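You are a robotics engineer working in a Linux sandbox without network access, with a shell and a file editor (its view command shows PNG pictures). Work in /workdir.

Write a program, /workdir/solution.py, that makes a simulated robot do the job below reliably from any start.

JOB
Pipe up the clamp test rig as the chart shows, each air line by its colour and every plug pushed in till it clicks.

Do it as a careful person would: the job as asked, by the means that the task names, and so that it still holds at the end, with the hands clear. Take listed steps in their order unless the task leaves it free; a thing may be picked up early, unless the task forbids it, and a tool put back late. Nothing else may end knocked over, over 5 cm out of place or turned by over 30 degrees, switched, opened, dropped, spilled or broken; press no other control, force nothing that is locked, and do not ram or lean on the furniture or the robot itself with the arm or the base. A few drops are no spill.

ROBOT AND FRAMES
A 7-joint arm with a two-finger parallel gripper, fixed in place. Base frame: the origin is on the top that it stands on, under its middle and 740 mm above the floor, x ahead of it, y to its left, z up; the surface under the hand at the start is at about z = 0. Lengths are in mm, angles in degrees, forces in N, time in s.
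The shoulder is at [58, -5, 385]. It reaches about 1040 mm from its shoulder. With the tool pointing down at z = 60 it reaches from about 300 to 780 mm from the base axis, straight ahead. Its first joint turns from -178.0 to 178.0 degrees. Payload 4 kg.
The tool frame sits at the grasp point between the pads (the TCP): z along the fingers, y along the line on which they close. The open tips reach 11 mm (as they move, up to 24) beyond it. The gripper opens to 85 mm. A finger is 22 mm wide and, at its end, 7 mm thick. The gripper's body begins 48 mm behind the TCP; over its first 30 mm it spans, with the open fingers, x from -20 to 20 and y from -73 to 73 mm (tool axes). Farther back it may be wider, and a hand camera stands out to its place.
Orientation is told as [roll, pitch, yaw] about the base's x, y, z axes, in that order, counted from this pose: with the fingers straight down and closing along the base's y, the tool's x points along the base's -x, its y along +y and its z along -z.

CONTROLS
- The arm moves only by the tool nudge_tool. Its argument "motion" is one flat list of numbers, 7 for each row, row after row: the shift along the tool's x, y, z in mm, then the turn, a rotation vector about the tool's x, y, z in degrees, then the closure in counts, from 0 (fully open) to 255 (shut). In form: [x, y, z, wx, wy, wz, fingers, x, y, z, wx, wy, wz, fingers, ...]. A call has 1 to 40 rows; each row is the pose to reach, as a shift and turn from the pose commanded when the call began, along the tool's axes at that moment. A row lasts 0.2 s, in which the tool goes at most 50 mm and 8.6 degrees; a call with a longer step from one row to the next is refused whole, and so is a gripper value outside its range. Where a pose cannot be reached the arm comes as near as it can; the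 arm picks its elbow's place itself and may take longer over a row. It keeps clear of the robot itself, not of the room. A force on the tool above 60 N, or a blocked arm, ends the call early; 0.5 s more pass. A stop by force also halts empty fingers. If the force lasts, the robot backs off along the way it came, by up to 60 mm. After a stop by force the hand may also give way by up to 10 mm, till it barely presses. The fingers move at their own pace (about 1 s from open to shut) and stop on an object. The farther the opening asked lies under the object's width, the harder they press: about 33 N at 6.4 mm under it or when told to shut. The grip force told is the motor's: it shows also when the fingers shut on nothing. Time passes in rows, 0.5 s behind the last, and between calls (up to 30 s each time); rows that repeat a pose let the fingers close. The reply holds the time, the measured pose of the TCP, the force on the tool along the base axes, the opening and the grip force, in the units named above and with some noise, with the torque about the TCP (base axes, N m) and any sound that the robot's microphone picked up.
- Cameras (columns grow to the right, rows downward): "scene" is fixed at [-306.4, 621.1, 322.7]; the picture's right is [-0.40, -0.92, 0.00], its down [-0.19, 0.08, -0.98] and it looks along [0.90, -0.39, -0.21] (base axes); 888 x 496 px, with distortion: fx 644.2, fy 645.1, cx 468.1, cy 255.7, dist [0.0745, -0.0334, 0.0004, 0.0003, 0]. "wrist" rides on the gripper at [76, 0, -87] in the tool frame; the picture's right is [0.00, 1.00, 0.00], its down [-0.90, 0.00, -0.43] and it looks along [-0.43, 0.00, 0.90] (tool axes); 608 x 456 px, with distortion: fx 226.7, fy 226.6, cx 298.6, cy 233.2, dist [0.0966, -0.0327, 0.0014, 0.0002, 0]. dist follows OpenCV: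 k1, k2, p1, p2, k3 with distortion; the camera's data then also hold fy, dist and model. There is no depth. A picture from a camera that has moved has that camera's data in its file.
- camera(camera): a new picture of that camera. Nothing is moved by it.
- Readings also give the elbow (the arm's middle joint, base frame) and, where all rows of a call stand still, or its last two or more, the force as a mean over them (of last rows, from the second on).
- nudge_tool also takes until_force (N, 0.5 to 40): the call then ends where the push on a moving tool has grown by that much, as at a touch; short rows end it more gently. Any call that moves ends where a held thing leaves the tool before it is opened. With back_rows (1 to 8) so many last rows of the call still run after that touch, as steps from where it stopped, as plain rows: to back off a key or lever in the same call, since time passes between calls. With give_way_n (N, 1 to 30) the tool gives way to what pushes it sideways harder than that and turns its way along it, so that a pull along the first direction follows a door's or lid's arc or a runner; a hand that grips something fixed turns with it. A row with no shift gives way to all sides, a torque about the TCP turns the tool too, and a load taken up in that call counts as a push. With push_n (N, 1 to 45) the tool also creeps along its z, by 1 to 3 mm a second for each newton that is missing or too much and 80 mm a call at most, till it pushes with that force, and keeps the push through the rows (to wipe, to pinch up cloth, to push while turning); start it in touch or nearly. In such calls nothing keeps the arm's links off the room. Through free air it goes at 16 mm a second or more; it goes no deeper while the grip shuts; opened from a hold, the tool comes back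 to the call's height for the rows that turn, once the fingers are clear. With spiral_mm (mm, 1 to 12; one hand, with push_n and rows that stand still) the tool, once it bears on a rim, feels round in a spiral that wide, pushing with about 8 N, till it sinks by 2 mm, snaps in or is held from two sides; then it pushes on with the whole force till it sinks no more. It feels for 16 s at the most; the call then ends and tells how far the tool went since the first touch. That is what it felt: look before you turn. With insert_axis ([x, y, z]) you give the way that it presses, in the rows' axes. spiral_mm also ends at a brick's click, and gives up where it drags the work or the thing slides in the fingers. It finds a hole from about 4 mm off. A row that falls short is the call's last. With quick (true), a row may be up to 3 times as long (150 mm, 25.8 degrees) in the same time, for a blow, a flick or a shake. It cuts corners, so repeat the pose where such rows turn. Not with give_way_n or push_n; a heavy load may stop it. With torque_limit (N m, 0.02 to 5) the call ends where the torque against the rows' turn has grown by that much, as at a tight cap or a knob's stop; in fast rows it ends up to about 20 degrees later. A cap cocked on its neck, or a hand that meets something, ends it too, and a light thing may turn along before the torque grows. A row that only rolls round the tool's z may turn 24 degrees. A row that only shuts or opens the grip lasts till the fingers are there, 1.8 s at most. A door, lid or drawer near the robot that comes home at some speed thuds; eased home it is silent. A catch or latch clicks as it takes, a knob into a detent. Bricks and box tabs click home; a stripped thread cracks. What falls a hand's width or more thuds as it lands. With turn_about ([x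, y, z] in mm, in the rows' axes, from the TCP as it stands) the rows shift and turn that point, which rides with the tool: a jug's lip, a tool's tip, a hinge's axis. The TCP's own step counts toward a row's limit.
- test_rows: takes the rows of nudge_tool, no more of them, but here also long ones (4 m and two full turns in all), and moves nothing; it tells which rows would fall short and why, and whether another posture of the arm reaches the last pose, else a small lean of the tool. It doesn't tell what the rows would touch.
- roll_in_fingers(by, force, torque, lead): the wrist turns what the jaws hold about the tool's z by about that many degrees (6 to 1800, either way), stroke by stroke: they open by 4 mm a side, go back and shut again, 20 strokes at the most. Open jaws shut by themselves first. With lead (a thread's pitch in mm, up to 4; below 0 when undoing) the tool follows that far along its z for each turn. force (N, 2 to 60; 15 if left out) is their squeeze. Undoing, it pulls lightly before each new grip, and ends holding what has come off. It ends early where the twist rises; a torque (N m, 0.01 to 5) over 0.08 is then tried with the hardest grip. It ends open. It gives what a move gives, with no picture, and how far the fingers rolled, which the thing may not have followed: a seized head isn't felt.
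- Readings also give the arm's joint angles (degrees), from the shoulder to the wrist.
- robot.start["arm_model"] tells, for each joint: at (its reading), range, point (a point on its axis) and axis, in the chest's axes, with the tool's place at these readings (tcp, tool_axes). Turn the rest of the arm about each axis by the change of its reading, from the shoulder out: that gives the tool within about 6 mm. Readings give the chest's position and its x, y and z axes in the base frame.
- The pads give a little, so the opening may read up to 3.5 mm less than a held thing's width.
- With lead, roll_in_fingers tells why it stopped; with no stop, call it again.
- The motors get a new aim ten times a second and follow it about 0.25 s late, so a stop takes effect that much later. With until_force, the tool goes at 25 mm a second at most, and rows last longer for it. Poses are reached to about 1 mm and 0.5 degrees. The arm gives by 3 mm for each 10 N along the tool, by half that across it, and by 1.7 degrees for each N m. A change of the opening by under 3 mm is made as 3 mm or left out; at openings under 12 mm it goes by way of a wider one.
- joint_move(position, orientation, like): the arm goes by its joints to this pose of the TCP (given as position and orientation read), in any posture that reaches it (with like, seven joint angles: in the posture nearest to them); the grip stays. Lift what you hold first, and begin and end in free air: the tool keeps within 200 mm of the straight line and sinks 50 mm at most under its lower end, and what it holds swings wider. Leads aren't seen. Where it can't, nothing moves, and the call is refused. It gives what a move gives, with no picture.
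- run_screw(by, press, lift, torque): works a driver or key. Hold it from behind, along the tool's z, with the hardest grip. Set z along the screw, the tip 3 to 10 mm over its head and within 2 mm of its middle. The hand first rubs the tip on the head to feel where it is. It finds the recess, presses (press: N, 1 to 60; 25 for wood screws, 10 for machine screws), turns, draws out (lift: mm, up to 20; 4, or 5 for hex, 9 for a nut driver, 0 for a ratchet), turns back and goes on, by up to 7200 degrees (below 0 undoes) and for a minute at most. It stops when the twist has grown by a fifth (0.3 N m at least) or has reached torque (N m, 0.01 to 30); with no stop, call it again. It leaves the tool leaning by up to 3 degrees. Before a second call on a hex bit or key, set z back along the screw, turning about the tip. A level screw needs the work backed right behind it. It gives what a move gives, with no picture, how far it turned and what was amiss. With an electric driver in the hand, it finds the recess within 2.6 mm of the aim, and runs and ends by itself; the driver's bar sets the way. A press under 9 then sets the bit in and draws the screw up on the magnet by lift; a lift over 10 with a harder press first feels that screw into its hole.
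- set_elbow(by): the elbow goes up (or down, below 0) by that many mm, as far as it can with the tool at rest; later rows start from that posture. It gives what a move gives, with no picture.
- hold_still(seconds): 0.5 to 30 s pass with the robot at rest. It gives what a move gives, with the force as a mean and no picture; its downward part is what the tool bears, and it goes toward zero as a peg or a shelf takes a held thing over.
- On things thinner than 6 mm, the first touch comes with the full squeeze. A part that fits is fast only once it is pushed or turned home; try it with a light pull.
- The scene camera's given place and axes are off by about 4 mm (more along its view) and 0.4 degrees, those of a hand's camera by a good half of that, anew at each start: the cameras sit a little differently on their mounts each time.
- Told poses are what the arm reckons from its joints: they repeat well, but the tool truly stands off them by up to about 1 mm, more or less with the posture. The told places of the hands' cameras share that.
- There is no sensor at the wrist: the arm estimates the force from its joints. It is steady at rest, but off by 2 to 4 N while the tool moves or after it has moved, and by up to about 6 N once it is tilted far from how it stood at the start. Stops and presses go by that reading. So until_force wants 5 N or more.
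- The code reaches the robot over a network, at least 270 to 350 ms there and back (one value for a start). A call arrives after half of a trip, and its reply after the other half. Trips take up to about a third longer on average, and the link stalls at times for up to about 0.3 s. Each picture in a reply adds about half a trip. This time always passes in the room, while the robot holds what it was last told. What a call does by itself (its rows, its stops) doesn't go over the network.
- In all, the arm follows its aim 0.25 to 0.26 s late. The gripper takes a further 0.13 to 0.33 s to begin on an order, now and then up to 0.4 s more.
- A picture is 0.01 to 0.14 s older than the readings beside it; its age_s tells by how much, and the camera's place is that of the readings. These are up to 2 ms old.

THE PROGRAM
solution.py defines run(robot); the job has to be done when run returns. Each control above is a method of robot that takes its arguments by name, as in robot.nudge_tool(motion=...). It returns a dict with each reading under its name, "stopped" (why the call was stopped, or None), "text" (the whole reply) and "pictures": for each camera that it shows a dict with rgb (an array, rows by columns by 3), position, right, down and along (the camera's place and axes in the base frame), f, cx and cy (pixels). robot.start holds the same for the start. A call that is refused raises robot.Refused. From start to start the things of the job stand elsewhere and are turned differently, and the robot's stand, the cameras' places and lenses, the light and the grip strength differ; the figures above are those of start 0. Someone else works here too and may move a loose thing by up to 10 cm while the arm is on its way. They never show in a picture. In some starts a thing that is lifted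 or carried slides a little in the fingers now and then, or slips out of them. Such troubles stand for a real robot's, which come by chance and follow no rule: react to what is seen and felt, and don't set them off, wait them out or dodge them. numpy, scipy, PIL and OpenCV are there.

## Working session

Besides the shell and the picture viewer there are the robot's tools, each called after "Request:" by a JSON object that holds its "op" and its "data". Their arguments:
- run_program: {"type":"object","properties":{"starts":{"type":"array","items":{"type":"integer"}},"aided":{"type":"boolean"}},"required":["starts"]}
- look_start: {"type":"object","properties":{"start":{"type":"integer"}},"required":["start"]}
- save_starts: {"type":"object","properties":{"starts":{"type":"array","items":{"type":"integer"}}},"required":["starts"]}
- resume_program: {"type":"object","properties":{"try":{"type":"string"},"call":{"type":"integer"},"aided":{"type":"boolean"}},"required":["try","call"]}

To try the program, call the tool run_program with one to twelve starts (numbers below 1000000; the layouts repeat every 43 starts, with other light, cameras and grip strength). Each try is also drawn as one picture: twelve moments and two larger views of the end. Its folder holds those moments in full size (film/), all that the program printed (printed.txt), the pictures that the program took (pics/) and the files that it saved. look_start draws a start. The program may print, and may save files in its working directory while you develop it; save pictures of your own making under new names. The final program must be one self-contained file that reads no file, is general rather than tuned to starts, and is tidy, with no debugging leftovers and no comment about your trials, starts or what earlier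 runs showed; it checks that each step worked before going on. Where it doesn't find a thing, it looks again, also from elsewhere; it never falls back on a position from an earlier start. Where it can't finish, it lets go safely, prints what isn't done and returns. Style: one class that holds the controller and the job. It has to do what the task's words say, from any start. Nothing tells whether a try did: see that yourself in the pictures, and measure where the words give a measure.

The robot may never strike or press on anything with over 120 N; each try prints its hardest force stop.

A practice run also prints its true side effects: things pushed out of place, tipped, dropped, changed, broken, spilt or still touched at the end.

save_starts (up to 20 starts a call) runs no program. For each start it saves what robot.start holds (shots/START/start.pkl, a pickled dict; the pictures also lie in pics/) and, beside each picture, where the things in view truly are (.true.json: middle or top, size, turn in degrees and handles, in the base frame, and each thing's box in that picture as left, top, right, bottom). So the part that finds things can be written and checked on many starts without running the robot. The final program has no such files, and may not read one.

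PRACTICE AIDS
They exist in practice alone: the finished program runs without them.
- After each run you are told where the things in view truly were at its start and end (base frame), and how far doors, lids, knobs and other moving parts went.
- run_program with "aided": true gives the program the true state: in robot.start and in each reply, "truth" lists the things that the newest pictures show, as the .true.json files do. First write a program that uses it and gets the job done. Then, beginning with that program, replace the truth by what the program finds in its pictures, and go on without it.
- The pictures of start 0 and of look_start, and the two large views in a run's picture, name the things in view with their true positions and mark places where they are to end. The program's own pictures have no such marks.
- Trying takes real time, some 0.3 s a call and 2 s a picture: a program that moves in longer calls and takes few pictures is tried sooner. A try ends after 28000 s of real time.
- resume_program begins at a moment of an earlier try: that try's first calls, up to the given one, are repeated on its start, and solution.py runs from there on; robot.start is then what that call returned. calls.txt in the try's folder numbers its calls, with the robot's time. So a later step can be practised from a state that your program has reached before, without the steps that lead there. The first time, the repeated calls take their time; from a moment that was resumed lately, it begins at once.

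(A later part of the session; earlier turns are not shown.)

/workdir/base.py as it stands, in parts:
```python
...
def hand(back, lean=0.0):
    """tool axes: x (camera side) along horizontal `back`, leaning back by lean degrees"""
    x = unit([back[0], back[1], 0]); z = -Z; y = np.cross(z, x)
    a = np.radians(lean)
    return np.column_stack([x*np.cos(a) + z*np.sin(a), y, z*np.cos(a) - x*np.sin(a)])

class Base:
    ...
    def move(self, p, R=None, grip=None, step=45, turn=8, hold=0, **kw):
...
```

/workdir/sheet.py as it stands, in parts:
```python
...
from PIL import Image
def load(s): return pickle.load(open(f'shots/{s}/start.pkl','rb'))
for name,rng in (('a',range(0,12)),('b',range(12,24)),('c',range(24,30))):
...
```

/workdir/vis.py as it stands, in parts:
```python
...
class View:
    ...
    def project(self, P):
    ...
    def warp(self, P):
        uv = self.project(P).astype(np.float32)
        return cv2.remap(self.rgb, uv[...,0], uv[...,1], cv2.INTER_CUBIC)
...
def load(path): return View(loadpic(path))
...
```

View /workdir/view/m.png

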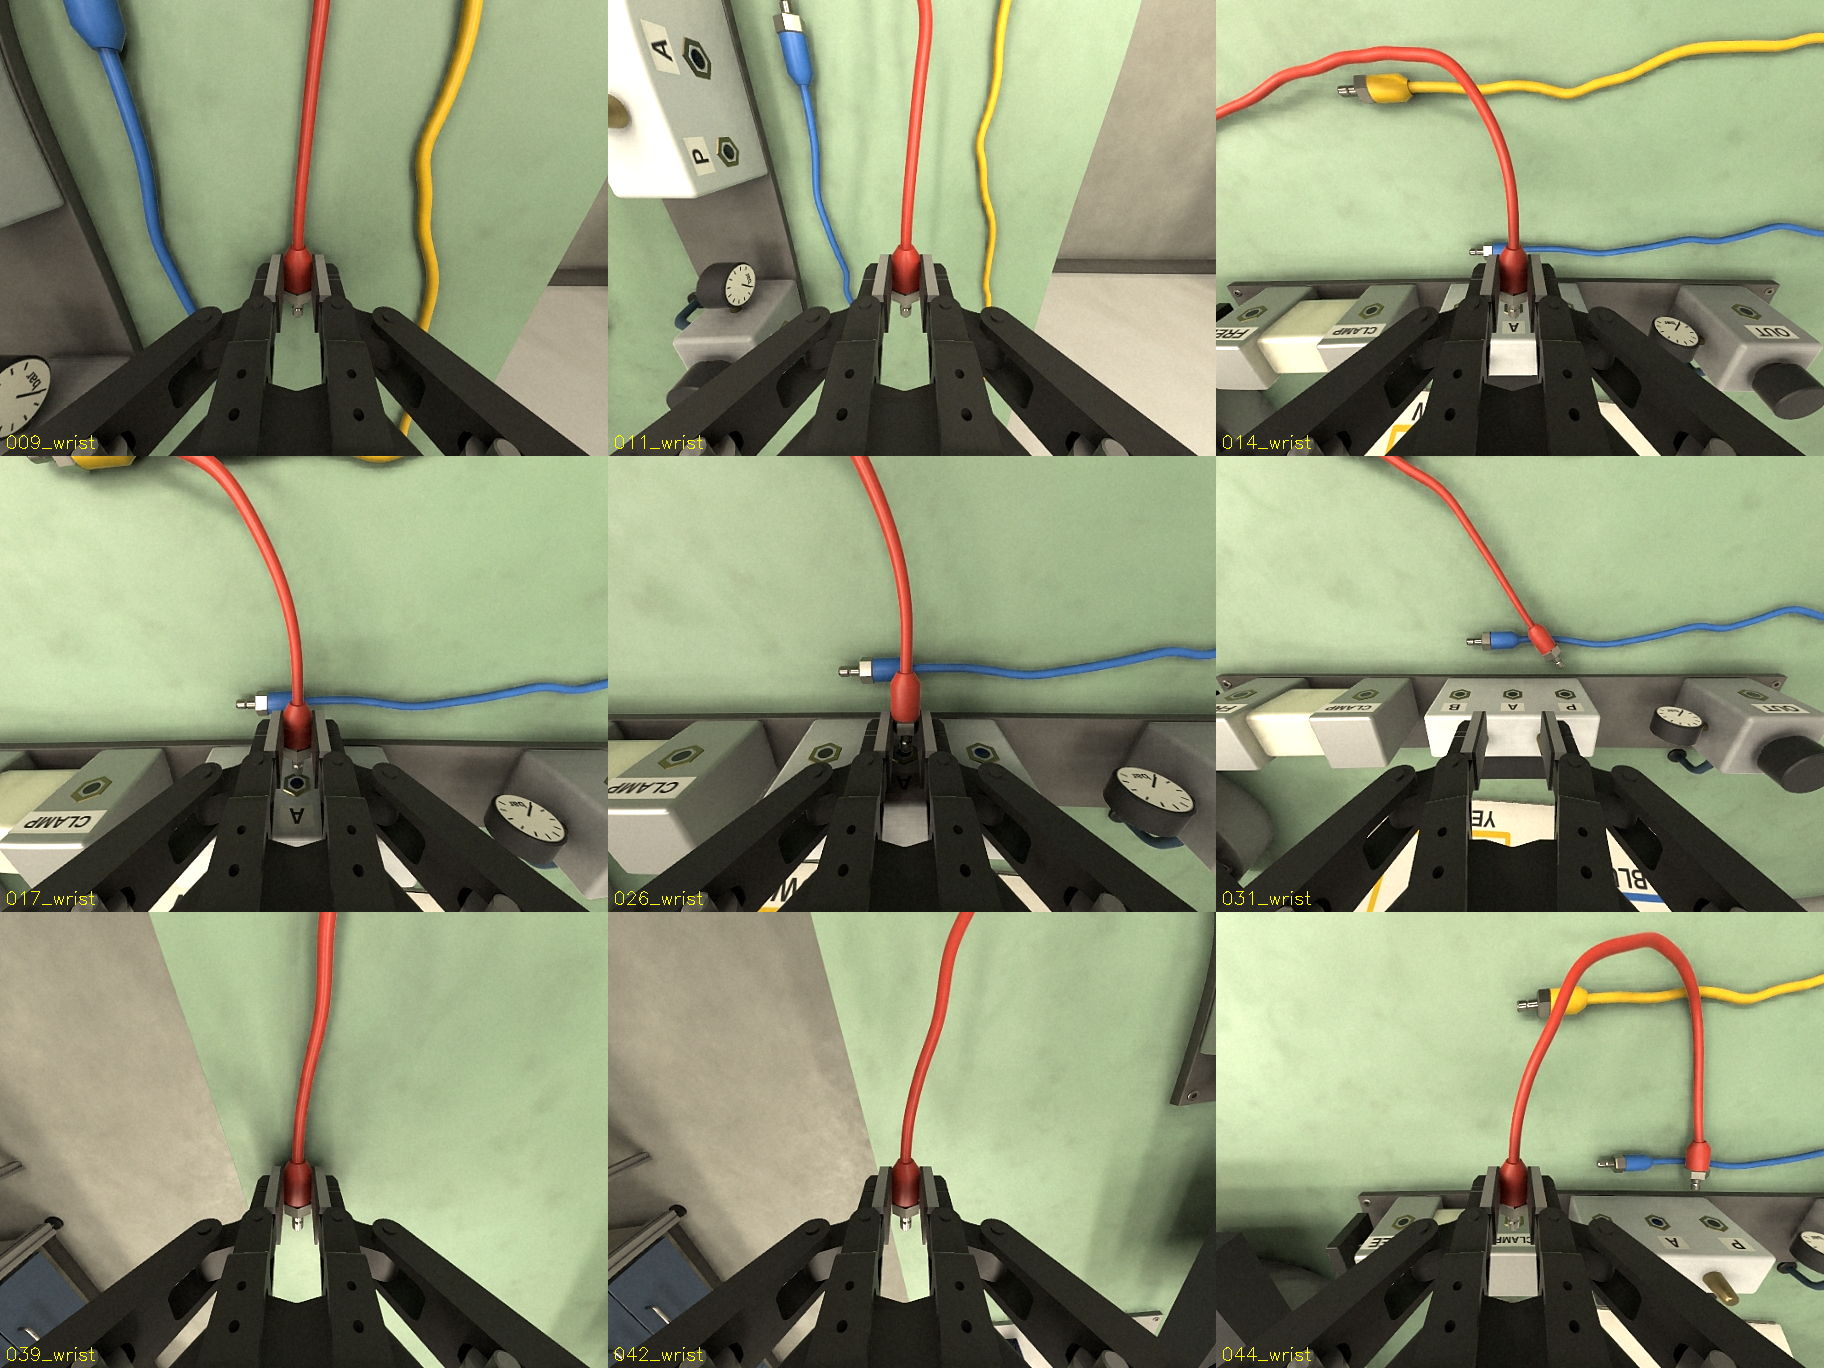

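```bash
cd /workdir; sed -n 8,18p runs/005_start0/calls.txt; cat base.py > solution.py; cat >> solution.py <<'EOF'

def run(robot):
    b = Base(robot); b.grip=255
    print(b.p)
    b.move([440.5,233,58.8],hand([0,1]),step=3)
    r=b.move(b.p, hold=3, push_n=25, spiral_mm=5, insert_axis=[-1,0,0]); print(r['text'])
    t=robot.camera(camera='wrist')['truth']; print([x for x in t if x['name']=='red air plug'])
    r=b.move(b.p, hold=3)
    r=b.move(b.p, grip=160, hold=3)
    b.move(b.p+[0,0,70])
    t=robot.camera(camera='wrist')['truth']; print([x for x in t if x['name']=='red air plug'])
EOF
```

```text
8 10.3 s camera
9 12.1 s nudge_tool
10 12.4 s camera
11 16.6 s nudge_tool
12 16.9 s camera
13 18.6 s nudge_tool
14 19.6 s nudge_tool
15 20.0 s camera
16 22.4 s nudge_tool
17 24.2 s nudge_tool
18 26.3 s nudge_tool
```

Request:
{"op": "resume_program", "data": {"try": "005_start0", "call": 14, "aided": true}}

```text
start 0: the program ran to its end; ended at 33 s after 7 calls; force stops 0; side effects: none; picture: runs/006_start0/film.png
truly, at the start (base frame, mm): blue air line middle [608.0, 245.0, 4.0]; blue air plug middle [795.0, 253.0, 8.0], turned -88.0 degrees; blue air plug middle [421.0, 237.0, 8.0], turned -88.0 degrees; red air line middle [365.0, 306.0, 4.0]; red air plug middle [552.0, 308.0, 8.0], turned -90.0 degrees; red air plug middle [178.0, 305.0, 8.0], turned -90.0 degrees; yellow air line middle [546.0, 382.0, 4.0]; yellow air plug middle [748.0, 398.0, 8.0], turned -86.0 degrees; yellow air plug middle [345.0, 366.0, 8.0], turned -86.0 degrees; piping chart middle [454.0, -87.0, 133.0], turned 174.0 degrees
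truly, at the end (base frame, mm): blue air line middle [608.0, 245.0, 4.0]; blue air plug middle [795.0, 253.0, 8.0], turned -88.0 degrees; blue air plug middle [421.0, 237.0, 8.0], turned -88.0 degrees; red air line middle [351.0, 347.0, 23.0]; red air plug middle [440.0, 210.0, 45.0], turned 179.0 degrees; red air plug middle [184.0, 410.0, 8.0], turned -95.0 degrees; yellow air line middle [546.0, 382.0, 4.0]; yellow air plug middle [748.0, 398.0, 8.0], turned -86.0 degrees; yellow air plug middle [345.0, 366.0, 8.0], turned -86.0 degrees; piping chart middle [454.0, -87.0, 133.0], turned 174.0 degrees
[440.6 238.3  59.4]
MOVE [440.5 233.   58.8] {} | t 20.9 [441.1, 233.2, 58.5] [-0.3, 0.2, -89.9] F [-0.3, -1.1, 0.0] w 17.6 32.5 {}
MOVE [441.1 233.2  58.5] {'push_n': 25, 'spiral_mm': 5, 'insert_axis': [-1, 0, 0]} | t 27.0 [439.8, 216.2, 63.2] [0.6, 3.2, -89.4] F [0.8, -0.3, 0.4] w 17.6 32.9 {'stopped': 'stopped in row 4: it sank and bears again, or is held from two sides; the commanded pose is now the measured one', 'mean force': [0.01, 7.31, -0.94], 'the tool went since the first touch': [-1.0, -14.8, 4.5], 'heard': 'snap', 'stopped in row 4': 'it sank and bears again, or is held from two sides; the commanded pose is now the measured one'}
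time: 27.0
position: [439.8, 216.2, 63.2]
orientation: [0.6, 3.2, -89.4]
ft_force: [0.8, -0.3, 0.4]
mean force: [0.01, 7.31, -0.94]
ft_torque: [0.14, 0.29, 0.08]
gripper_width: 17.6
gripper_force: 32.9
joint angles: [17.0, 49.7, -15.7, 110.4, 26.7, 21.0, 38.5]
elbow: [367.8, 88.1, 658.0]
joints allow a turn about the tool's z of: [300.0, -170.0]
the tool went since the first touch: [-1.0, -14.8, 4.5]
chest position: [-0.1, 0.2, 384.9]
chest axes: [[1.0, 0.0, 0.0], [0.0, 1.0, 0.0], [0.0, 0.0, 1.0]]
heard: snap
stopped in row 4: it sank and bears again, or is held from two sides; the commanded pose is now the measured one
[{'name': 'red air plug', 'centre': [440.0, 210.0, 45.0], 'size': [18.0, 15.0, 48.0], 'yaw': 178.0, 'tilt': 89, 'foot_top_z': [34.0, 57.0]}, {'name': 'red air plug', 'centre': [184.0, 410.0, 8.0], 'size': [18.0, 15.0, 48.0], 'yaw': -95.0, 'tilt': 90, 'foot_top_z': [-4.0, 19.0]}]
MOVE [439.8 216.2  63.2] {} | t 29.1 [439.7, 216.2, 63.2] [0.6, 3.2, -89.4] F [0.9, 0.0, 0.6] w 17.6 33.0 {'mean force': [0.75, -0.02, 0.57]}
MOVE [439.7 216.2  63.2] {} | t 31.1 [439.8, 216.2, 63.2] [0.6, 3.2, -89.4] F [1.2, -0.9, 0.5] w 32.1 0.1 {'mean force': [1.07, -0.71, 0.6]}
MOVE [439.8 216.2 133.2] {} | t 32.4 [439.6, 216.1, 133.7] [0.6, 3.2, -89.4] F [0.1, -2.0, -0.5] w 32.1 0.1 {}
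[{'name': 'red air plug', 'centre': [440.0, 210.0, 45.0], 'size': [18.0, 15.0, 48.0], 'yaw': 179.0, 'tilt': 89, 'foot_top_z': [34.0, 57.0]}, {'name': 'red air plug', 'centre': [184.0, 410.0, 8.0], 'size': [18.0, 15.0, 48.0], 'yaw': -95.0, 'tilt': 90, 'foot_top_z': [-4.0, 19.0]}]
```

```bash
cd /workdir; cat > ba0.py <<'EOF'
from vis import *
from scipy.optimize import least_squares
from scipy.spatial.transform import Rotation as Rot
import glob, copy
def template(res=0.4, half=11):
    g=np.arange(-half,half+1e-6,res); X,Y=np.meshgrid(g,g); r=np.hypot(X,Y)
    hexr=np.max([np.abs(X*np.cos(a)+Y*np.sin(a)) for a in np.radians([0,60,120])],0)
    t=np.ones_like(r); t[(hexr<8)&(hexr>5.7)]=0.55; t[r<3.9]=0.2
    return cv2.GaussianBlur(t.astype(np.float32),(0,0),0.6/res)
T=template()
def find_port(v,P,s,rng=8,res=0.4):
    g=np.arange(-11-rng,11+rng+1e-6,res); A,B=np.meshgrid(g,g)
    pts=P+A[...,None]*s+B[...,None]*np.array([0,0,1.])
    im=v.warp(pts).astype(np.float32).mean(2)
    m=cv2.matchTemplate(im,T,cv2.TM_CCOEFF_NORMED)
    j,i=np.unravel_index(m.argmax(),m.shape)
    if min(i,j)==0 or max(i,j)==m.shape[0]-1: return None,0
    di=(m[j,i-1]-m[j,i+1])/(2*(m[j,i-1]-2*m[j,i]+m[j,i+1])); dj=(m[j-1,i]-m[j+1,i])/(2*(m[j-1,i]-2*m[j,i]+m[j+1,i]))
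    Q=P+(-rng+(i+di)*res)*s+(-rng+(j+dj)*res)*np.array([0,0,1.])
    return v.project(Q),m[j,i]
def corrected(v,c):
    w=copy.copy(v); w.pos=v.pos+c[:3]@v.axes; w.axes=Rot.from_rotvec(np.radians(c[3:6])).as_matrix()@v.axes; return w
if __name__=='__main__':
    files=[f for f in sorted(glob.glob('runs/00[45]_start0/pics/*wrist.png'))]
    obs=[]
    S=[0,150,195,240,317,412]
    for f in files:
        v=load(f)
        if v.pos[1]<260: continue
        for k,x in enumerate(S):
            P=np.array([635-x,200,43.])
            uv,q=find_port(v,P,np.array([-1.,0,0]))
            if q>0.72: obs.append((f,v,k,uv,q))
    def res(p):
        return np.concatenate([corrected(v,p).project(np.array([p[6+k],p[12+k],45.]))-uv for f,v,k,uv,q in obs]+[p[:3]/20,p[3:6]/2])
    p0=np.r_[np.zeros(6),635-np.array(S),np.full(6,200)]
    r=least_squares(res,p0,loss='soft_l1',f_scale=0.5)
    np.set_printoptions(precision=2,suppress=True)
    print(r.x[:6],r.x[6:12],r.x[12:])
    for o,e in zip(obs,r.fun[:-6].reshape(-1,2)): print(o[0][5:8],o[0][-13:-10],o[2],round(float(o[4]),2),e,end=' | ')
    v=corrected(load('runs/004_start0/pics/004_wrist.png'),r.x)
    xs=np.arange(720,120,-0.4); ys=np.arange(90,240,0.4)
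    X,Y=np.meshgrid(xs,ys)
    ims=[v.warp(np.stack([X,Y,np.full_like(X,z)],-1)) for z in (6,77)]
    v=corrected(load('runs/004_start0/pics/009_wrist.png'),r.x)
    X,Zz=np.meshgrid(xs,np.arange(120,-10,-0.4))
    ims.append(v.warp(np.stack([X,np.full_like(X,200),Zz],-1)))
    for im in ims:
        for s in range(-50,500,50): x=int((720-635+s)/0.4); cv2.line(im,(x,0),(x,12),(255,0,0),1); cv2.putText(im,str(s),(x,24),0,0.4,(255,0,0))
    for im in ims[:2]:
        for n in range(-100,40,20): y=int((200+n-90)/0.4); cv2.line(im,(0,y),(12,y),(255,0,0),1); cv2.putText(im,str(n),(14,y),0,0.4,(255,0,0))
    for z in range(0,120,20): y=int((120-z)/0.4); cv2.line(ims[2],(0,y),(12,y),(255,0,0),1); cv2.putText(ims[2],str(z),(14,y),0,0.4,(255,0,0))
    Image.fromarray(np.clip(np.vstack(ims)*1.3,0,255).astype(np.uint8)).save('view/z.png')
EOF
python3 ba0.py
```

```text
[ 1.32  0.5  -5.06  0.05  0.21 -0.07] [636.1  485.56 440.62 395.58 318.44 222.19] [201.77 201.87 202.   201.75 201.58 201.44]
004 004 0 0.88 [ 0.42 -0.4 ] | 004 004 1 0.85 [ 0.02 -0.38] | 004 004 2 0.84 [ 0.06 -0.45] | 004 004 3 0.86 [ 0.17 -0.31] | 004 004 4 0.86 [ 0.01 -0.12] | 004 004 5 0.8 [-0.13 -0.02] | 004 006 0 0.91 [-0.15  0.32] | 004 006 1 0.95 [-0.11  0.7 ] | 004 006 2 0.91 [-0.18  0.76] | 004 009 0 0.91 [-0.14  0.24] | 004 009 1 0.89 [-0.48  0.25] | 004 009 2 0.94 [-0.29  0.1 ] | 004 009 3 0.94 [-0.19  0.23] | 004 009 4 0.93 [-0.06  0.67] | 004 011 1 0.93 [-0.35  0.65] | 004 011 2 0.94 [-0.17  0.51] | 004 011 3 0.89 [-0.29  0.83] | 004 011 4 0.82 [-0.38  1.06] | 004 011 5 0.97 [-0.23  1.01] | 004 013 1 0.91 [ 0.1  -0.14] | 004 013 2 0.92 [ 0.36 -0.33] | 004 013 4 0.85 [ 0.06 -0.16] | 004 013 5 0.86 [ 0.73 -0.2 ] | 004 016 0 0.92 [-0.79 -0.23] | 004 016 1 0.86 [-0.6  -0.25] | 004 016 3 0.77 [ 0.31 -0.15]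 | 004 018 0 0.89 [ 0.4  -0.18] | 004 022 1 0.92 [-0.35  0.22] | 004 022 2 0.93 [-0.52  0.34] | 005 011 1 0.92 [ 0.21 -0.39] | 005 011 2 0.92 [ 0.2  -0.49] | 005 014 0 0.94 [-0.22 -0.04] | 005 014 4 0.96 [-0.07 -0.23] | 005 014 5 0.92 [-0.11 -0.  ] | 005 017 4 0.93 [-0.14 -0.11] | 005 026 1 0.73 [ 0.36 -0.41] | 005 026 3 0.73 [ 0.28 -0.27] | 005 026 4 0.92 [ 0.6  -0.09] | 005 031 0 0.83 [1.17 0.13] | 005 031 1 0.92 [ 0.26 -0.16] | 005 031 2 0.93 [ 0.23 -0.37] | 005 031 3 0.92 [ 0.16 -0.21] | 005 031 4 0.86 [ 0.11 -0.17] | 005 044 1 0.92 [0.49 0.42] | 005 044 2 0.96 [0.54 0.26] | 005 048 1 0.75 [0.34 0.48] | 005 048 2 0.89 [-0.1   0.06] | 005 048 5 0.93 [-0.15  0.09] | 005 056 2 0.92 [-0.04 -0.05] | 005 056 3 0.73 [-0.35  0.11] | 005 056 5 0.93 [ 0.17 -0.08] | 005 061 1 0.87 [-0.19 -0.03] | 005 061 2 0.9 [-0.02 -0.15] | 005 061 3 0.92 [-0.18 -0.08] | 005 061 4 0.95 [-0.27  0.08] | 005 061 5 0.92 [-0.25 -0.07] | 
```

View /workdir/view/z.png

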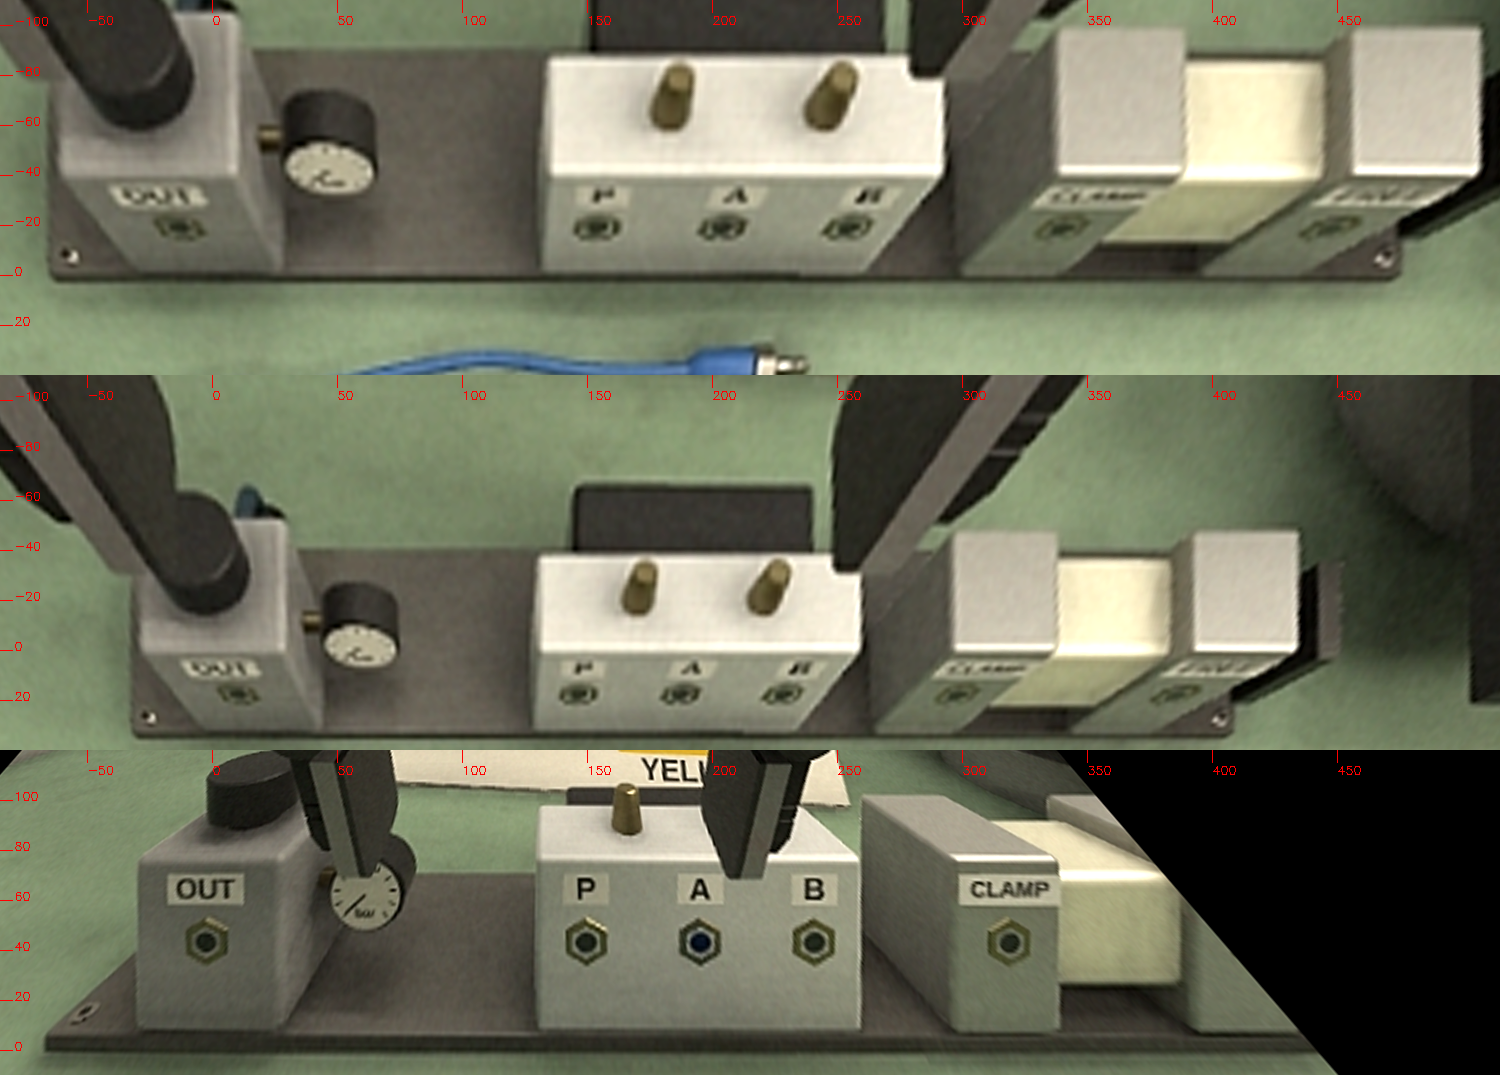

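```bash
cd /workdir; cat > coarse.py <<'EOF'
from vis import *
import time
PORTS=np.array([0,150.3,195.3,240.3,317.5,413.5])
def chroma(rgb):
    l=np.log(rgb.astype(np.float32)+8)
    return l.mean(-1), l[...,1]-(l[...,0]+l[...,2])/2, l[...,0]-l[...,2]
def model():
    pts=[]
    def add(ss,ns,zs,green,light):
        pts.extend((s,n,z,green,light) for s in ss for n in ns for z in zs)
    add(np.arange(-60,480,25),[14],[0],1.6,0)
    add([-85,495],[-20,0],[0],1.0,0)
    add([-50,-38,42,60,80,100,118,278,450,465],[-6],[8],-1,-1.5)
    add(np.arange(-55,470,35),[0],[4],-0.5,-1)
    add([-15,15,140,172,218,250,317,413],[0],[24,45][:1],-1,0.5)
    add([172,218],[0],[45],-1,1)
    add([145,195,245,317,413],[-12],[78],-1,2)
    add([355,375],[-12],[66],0,2)
    add([0],[-26],[95],-1,-3)
    m=np.array(pts,float); m[:,3:]-=m[:,3:].mean(0)
    return m
def coarse(v,cell=5):
    light,green,warm=chroma(cv2.GaussianBlur(v.rgb,(0,0),0.8))
    bench=(green>0.13)&(green<0.4)&(np.abs(warm)<0.6)
    g=np.clip((green-0.08)/0.08,0,1)*(np.abs(warm)<0.8)
    l=np.clip((light-np.median(light[bench]))/0.45,-1,1)
    feat=np.dstack([g,l]).astype(np.float32)
    m=model(); pad=int(300/cell)+1
    xs=np.arange(-1200,1200,cell); X,Y=np.meshgrid(xs,xs)
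    layers={}
    for z in set(m[:,2]):
        uv=v.project(np.stack([X,Y,np.full(X.shape,z)],-1)).astype(np.float32)
        layers[z]=cv2.split(cv2.remap(feat,uv[...,0],uv[...,1],cv2.INTER_LINEAR))
    n=len(xs)-2*pad; out=[]
    for th in np.radians(np.arange(0,360,2.5)):
        s=np.array([np.cos(th),np.sin(th)]); f=np.array([s[1],-s[0]])
        sc=np.zeros((n,n),np.float32)
        for a,b,z,wg,wl in m:
            i,j=np.round(((a-205)*s+b*f)/cell).astype(int)+pad
            cv2.scaleAdd(layers[z][0][j:j+n,i:i+n],wg,sc,sc); cv2.scaleAdd(layers[z][1][j:j+n,i:i+n],wl,sc,sc)
        j,i=np.unravel_index(sc.argmax(),sc.shape)
        out.append((float(sc[j,i]),xs[i+pad]-205*s[0],xs[j+pad]-205*s[1],th))
    out.sort(reverse=True); keep=[]
    for o in out:
        if all(np.hypot(o[1]-k[1],o[2]-k[2])>80 for k in keep): keep.append(o)
    return keep[:3]
if __name__=='__main__':
    ims=[]; rigs={}
    for s in range(30):
        d=pickle.load(open(f'shots/{s}/start.pkl','rb')); v=View(d['pictures']['scene'])
        t=time.time(); k=coarse(v); t=time.time()-t
        kw=coarse(View(d['pictures']['wrist']))
        print(s,'%.1fs'%t,[(round(a),round(x),round(y),round(np.degrees(th))) for a,x,y,th in k[:2]],'wrist',[(round(a),round(x),round(y),round(np.degrees(th))) for a,x,y,th in kw[:2]])
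        _,x,y,th=k[0]; sv=np.array([np.cos(th),np.sin(th),0]); rigs[s]=(x,y,th)
        A,B=np.meshgrid(np.arange(-80,490,0.9),np.arange(100,-10,-0.9))
        im=v.warp(np.array([x,y,0])+A[...,None]*sv+B[...,None]*np.array([0,0,1.]))
        im=np.clip(im*1.5,0,255).astype(np.uint8)
        for p in PORTS: cv2.drawMarker(im,(int((p+80)/0.9),int(70/0.9)),(255,0,0),cv2.MARKER_CROSS,6)
        cv2.putText(im,str(s),(2,16),0,0.6,(255,255,0),2)
        ims.append(im)
    pickle.dump(rigs,open('rigs.pkl','wb'))
    Image.fromarray(np.vstack([np.hstack(ims[i:i+3]) for i in range(0,30,3)])).save('view/z.png')
EOF
python3 coarse.py
```

```text
0 1.0s [(63, 625, 190, 180), (45, 505, 460, 0)] wrist [(40, 480, 455, 0), (37, 789, -23, 175)]
1 1.0s [(67, 635, 200, 180), (41, 555, 470, 0)] wrist [(65, 635, 195, 180), (47, 430, 455, 0)]
2 0.9s [(68, 260, -15, 45), (45, 161, 122, 22)] wrist [(53, 265, -15, 45), (36, 245, 117, 58)]
3 1.0s [(71, 645, 195, 180), (46, 580, 460, 0)] wrist [(39, 724, -93, 158), (39, 650, 200, 180)]
4 1.0s [(62, 260, -25, 45), (42, 102, 110, 38)] wrist [(42, 265, -25, 45), (31, 425, 122, 53)]
5 0.9s [(59, 595, -315, 135), (43, 883, -589, 228)] wrist [(36, 576, -318, 138), (32, 915, -545, 225)]
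6 0.9s [(67, 580, -330, 135), (42, 895, -575, 225)] wrist [(43, 697, -44, 312), (42, 600, -315, 135)]
7 0.9s [(66, 555, -275, 135), (45, 950, -425, 225)] wrist [(46, 560, -280, 135), (34, 525, 120, 315)]
8 1.0s [(69, 585, -315, 135), (46, 895, -575, 225)] wrist [(56, 583, -321, 132), (46, 715, -75, 315)]
9 1.1s [(66, 640, 300, 180), (47, -248, 337, 220)] wrist [(56, 635, 295, 180), (43, 215, 555, 0)]
10 1.1s [(69, 565, -280, 135), (47, 640, 20, 315)] wrist [(49, 890, -510, 225), (45, 692, -39, 312)]
11 1.8s [(63, 625, 205, 180), (41, 525, 470, 0)] wrist [(52, 630, 195, 180), (42, 709, 73, 185)]
12 1.0s [(67, 250, -25, 45), (40, 1035, 385, 225)] wrist [(54, 265, -15, 45), (35, 595, -50, 225)]
13 1.0s [(57, 630, -265, 135), (45, 980, -450, 225)] wrist [(51, 625, -280, 135), (34, 528, -123, 145)]
14 1.0s [(60, 530, -230, 135), (43, 645, 25, 315)] wrist [(47, 526, -238, 138), (39, 637, 21, 312)]
15 1.0s [(67, 590, -305, 135), (43, 715, -55, 315)] wrist [(47, 591, -313, 138), (39, 910, -540, 225)]
16 1.0s [(68, 625, -280, 135), (50, 515, -448, 128)] wrist [(57, 630, -280, 135), (46, 700, 15, 315)]
17 1.0s [(62, 205, 280, 90), (48, 33, 206, 95)] wrist [(45, 199, 255, 92), (32, 632, -181, 170)]
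18 1.0s [(72, 630, 195, 180), (45, 658, 32, 188)] wrist [(49, 750, 19, 182), (30, 818, -218, 150)]
19 1.8s [(61, 555, -270, 135), (40, 675, -15, 315)] wrist [(41, 550, -270, 135), (36, 595, 50, 315)]
20 1.1s [(69, 630, 210, 180), (46, 647, 4, 170)] wrist [(52, 717, -31, 170), (46, 645, 200, 180)]
21 1.1s [(65, 255, -25, 45), (47, 195, 72, 58)] wrist [(59, 260, -25, 45), (37, 545, -110, 225)]
22 1.2s [(65, 660, 185, 180), (43, 580, 465, 0)] wrist [(65, 630, 200, 180), (52, 753, 102, 188)]
23 1.8s [(62, 655, 185, 180), (44, 285, -215, 90)] wrist [(54, 635, 209, 182), (43, 410, 460, 0)]
24 1.6s [(65, 650, 305, 180), (37, 175, 575, 0)] wrist [(43, 629, 308, 185), (36, 415, 560, 0)]
25 1.1s [(68, 250, -15, 45), (44, 222, 247, 120)] wrist [(37, 270, 138, 63), (36, 260, -20, 45)]
26 1.5s [(72, 640, -275, 135), (47, 29, 377, 175)] wrist [(60, 625, -275, 135), (37, 642, -380, 152)]
27 1.2s [(64, 295, -640, 90), (39, 89, -912, 80)] wrist [(53, 290, -640, 90), (44, 555, -305, 270)]
28 1.2s [(67, 555, -260, 135), (46, 920, -435, 225)] wrist [(52, 553, -281, 132), (38, 535, 110, 315)]
29 1.2s [(66, 620, 315, 180), (41, 330, 575, 0)] wrist [(38, 545, 555, 0), (35, 643, 307, 188)]
```

View /workdir/view/z.png

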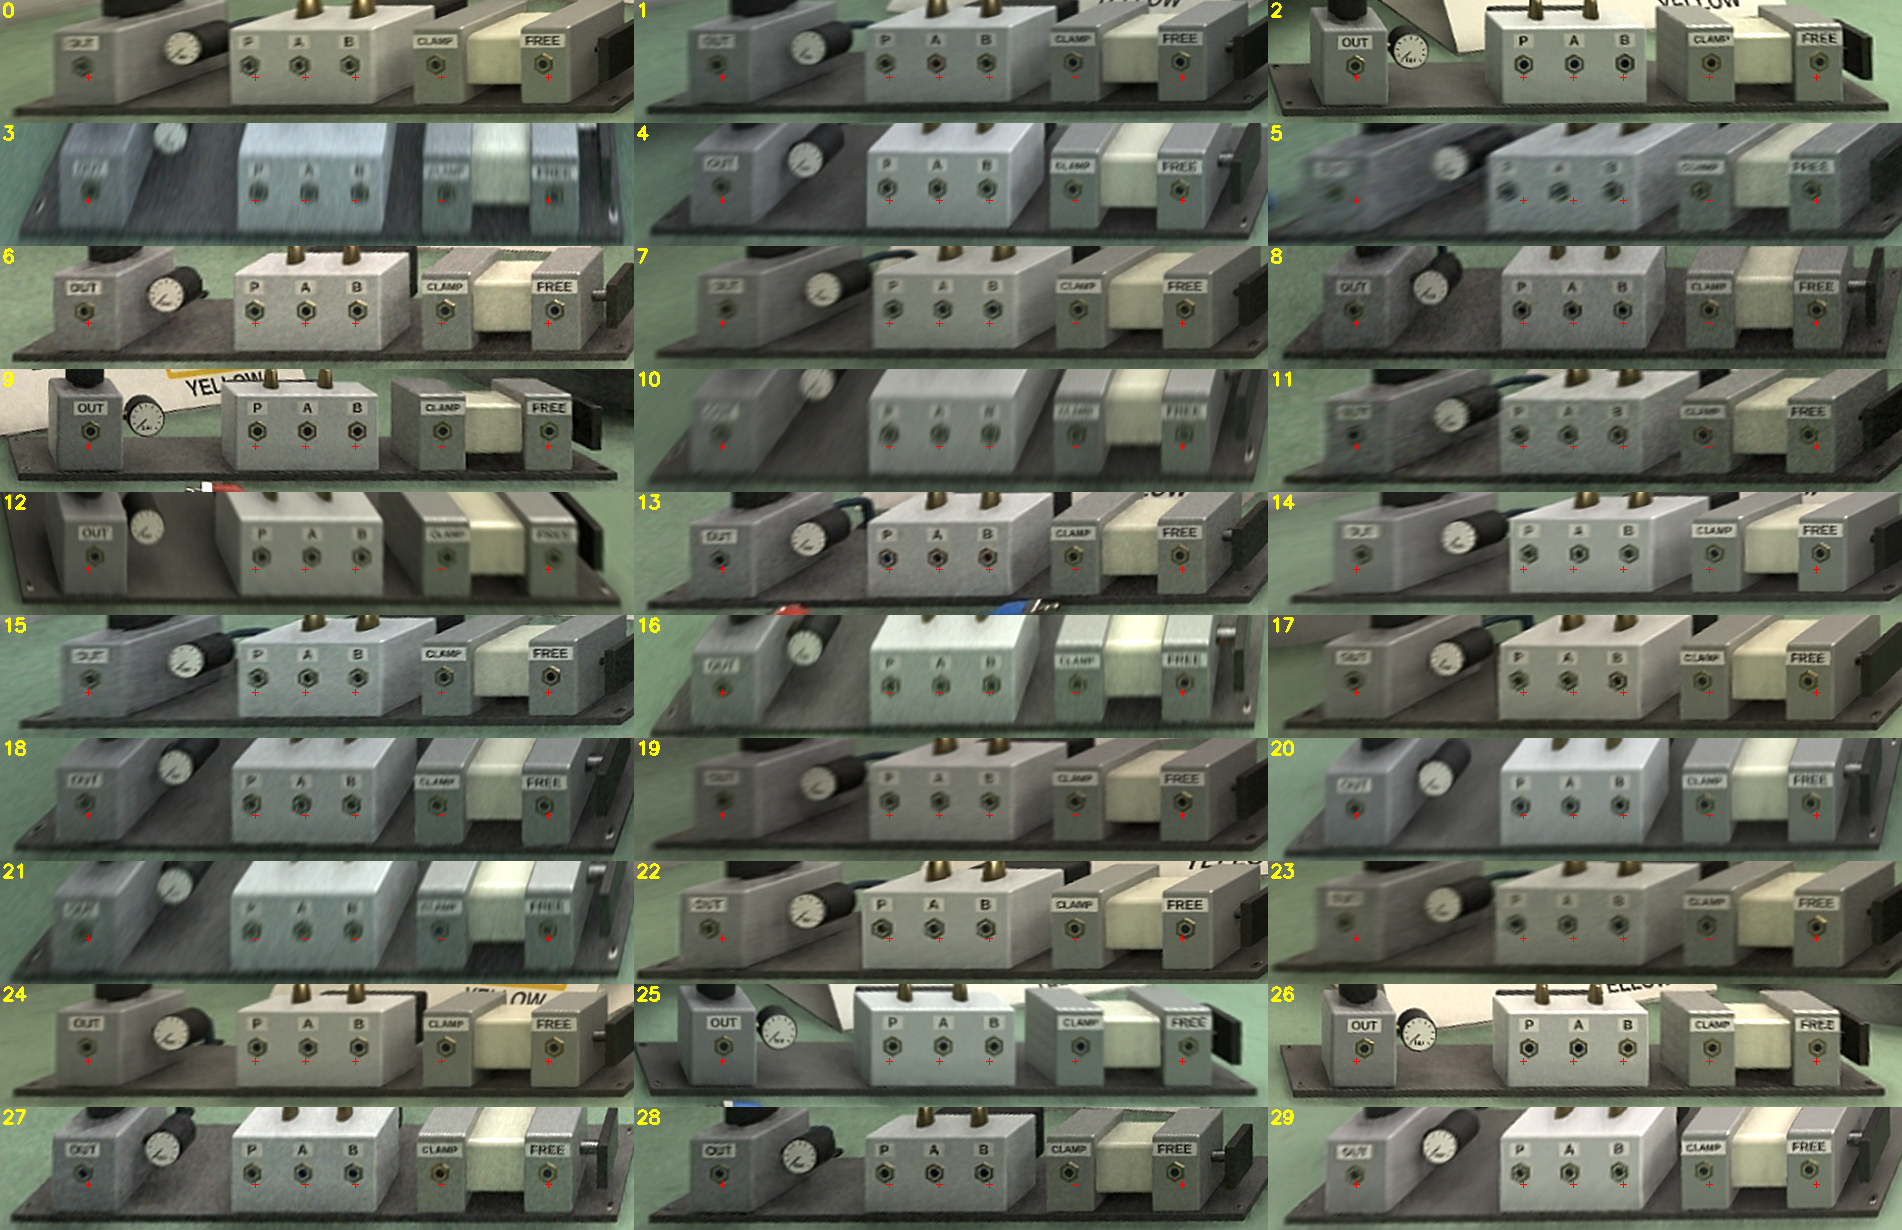

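```bash
cd /workdir; python3 - <<'EOF'
from vis import *
rigs=pickle.load(open('rigs.pkl','rb')); ims=[]
res=2.6
for s in range(30):
    d=pickle.load(open(f'shots/{s}/start.pkl','rb')); v=View(d['pictures']['scene'])
    x,y,th=rigs[s]; o=np.array([x,y,0]); sv=np.array([np.cos(th),np.sin(th),0]); nv=np.array([sv[1],-sv[0],0])
    A,B=np.meshgrid(np.arange(-280,740,res),np.arange(-330,380,res))
    im=np.clip(v.warp(o+A[...,None]*sv+B[...,None]*nv+[0,0,3])*1.4,0,255).astype(np.uint8)
    b=np.array([-o@sv,-o@nv]); px=lambda p:(int((p[0]+280)/res),int((p[1]+330)/res))
    for r in (300,760): cv2.circle(im,px(b),int(r/res),(255,255,255),1)
    cv2.circle(im,px(b),4,(255,0,255),-1)
    for p in (0,150,195,240,317,413): cv2.circle(im,px((p,0)),2,(255,0,0),-1)
    for n in (100,200,300): cv2.line(im,px((-280,n)),px((-250,n)),(255,255,0),1)
    cv2.putText(im,'%d (%d,%d)'%(s,*b),(2,16),0,0.55,(255,255,0),2); ims.append(im)
Image.fromarray(np.vstack([np.hstack(ims[i:i+5]) for i in range(0,30,5)])).save('view/z.png')
EOF
```

```text
(no output)
```

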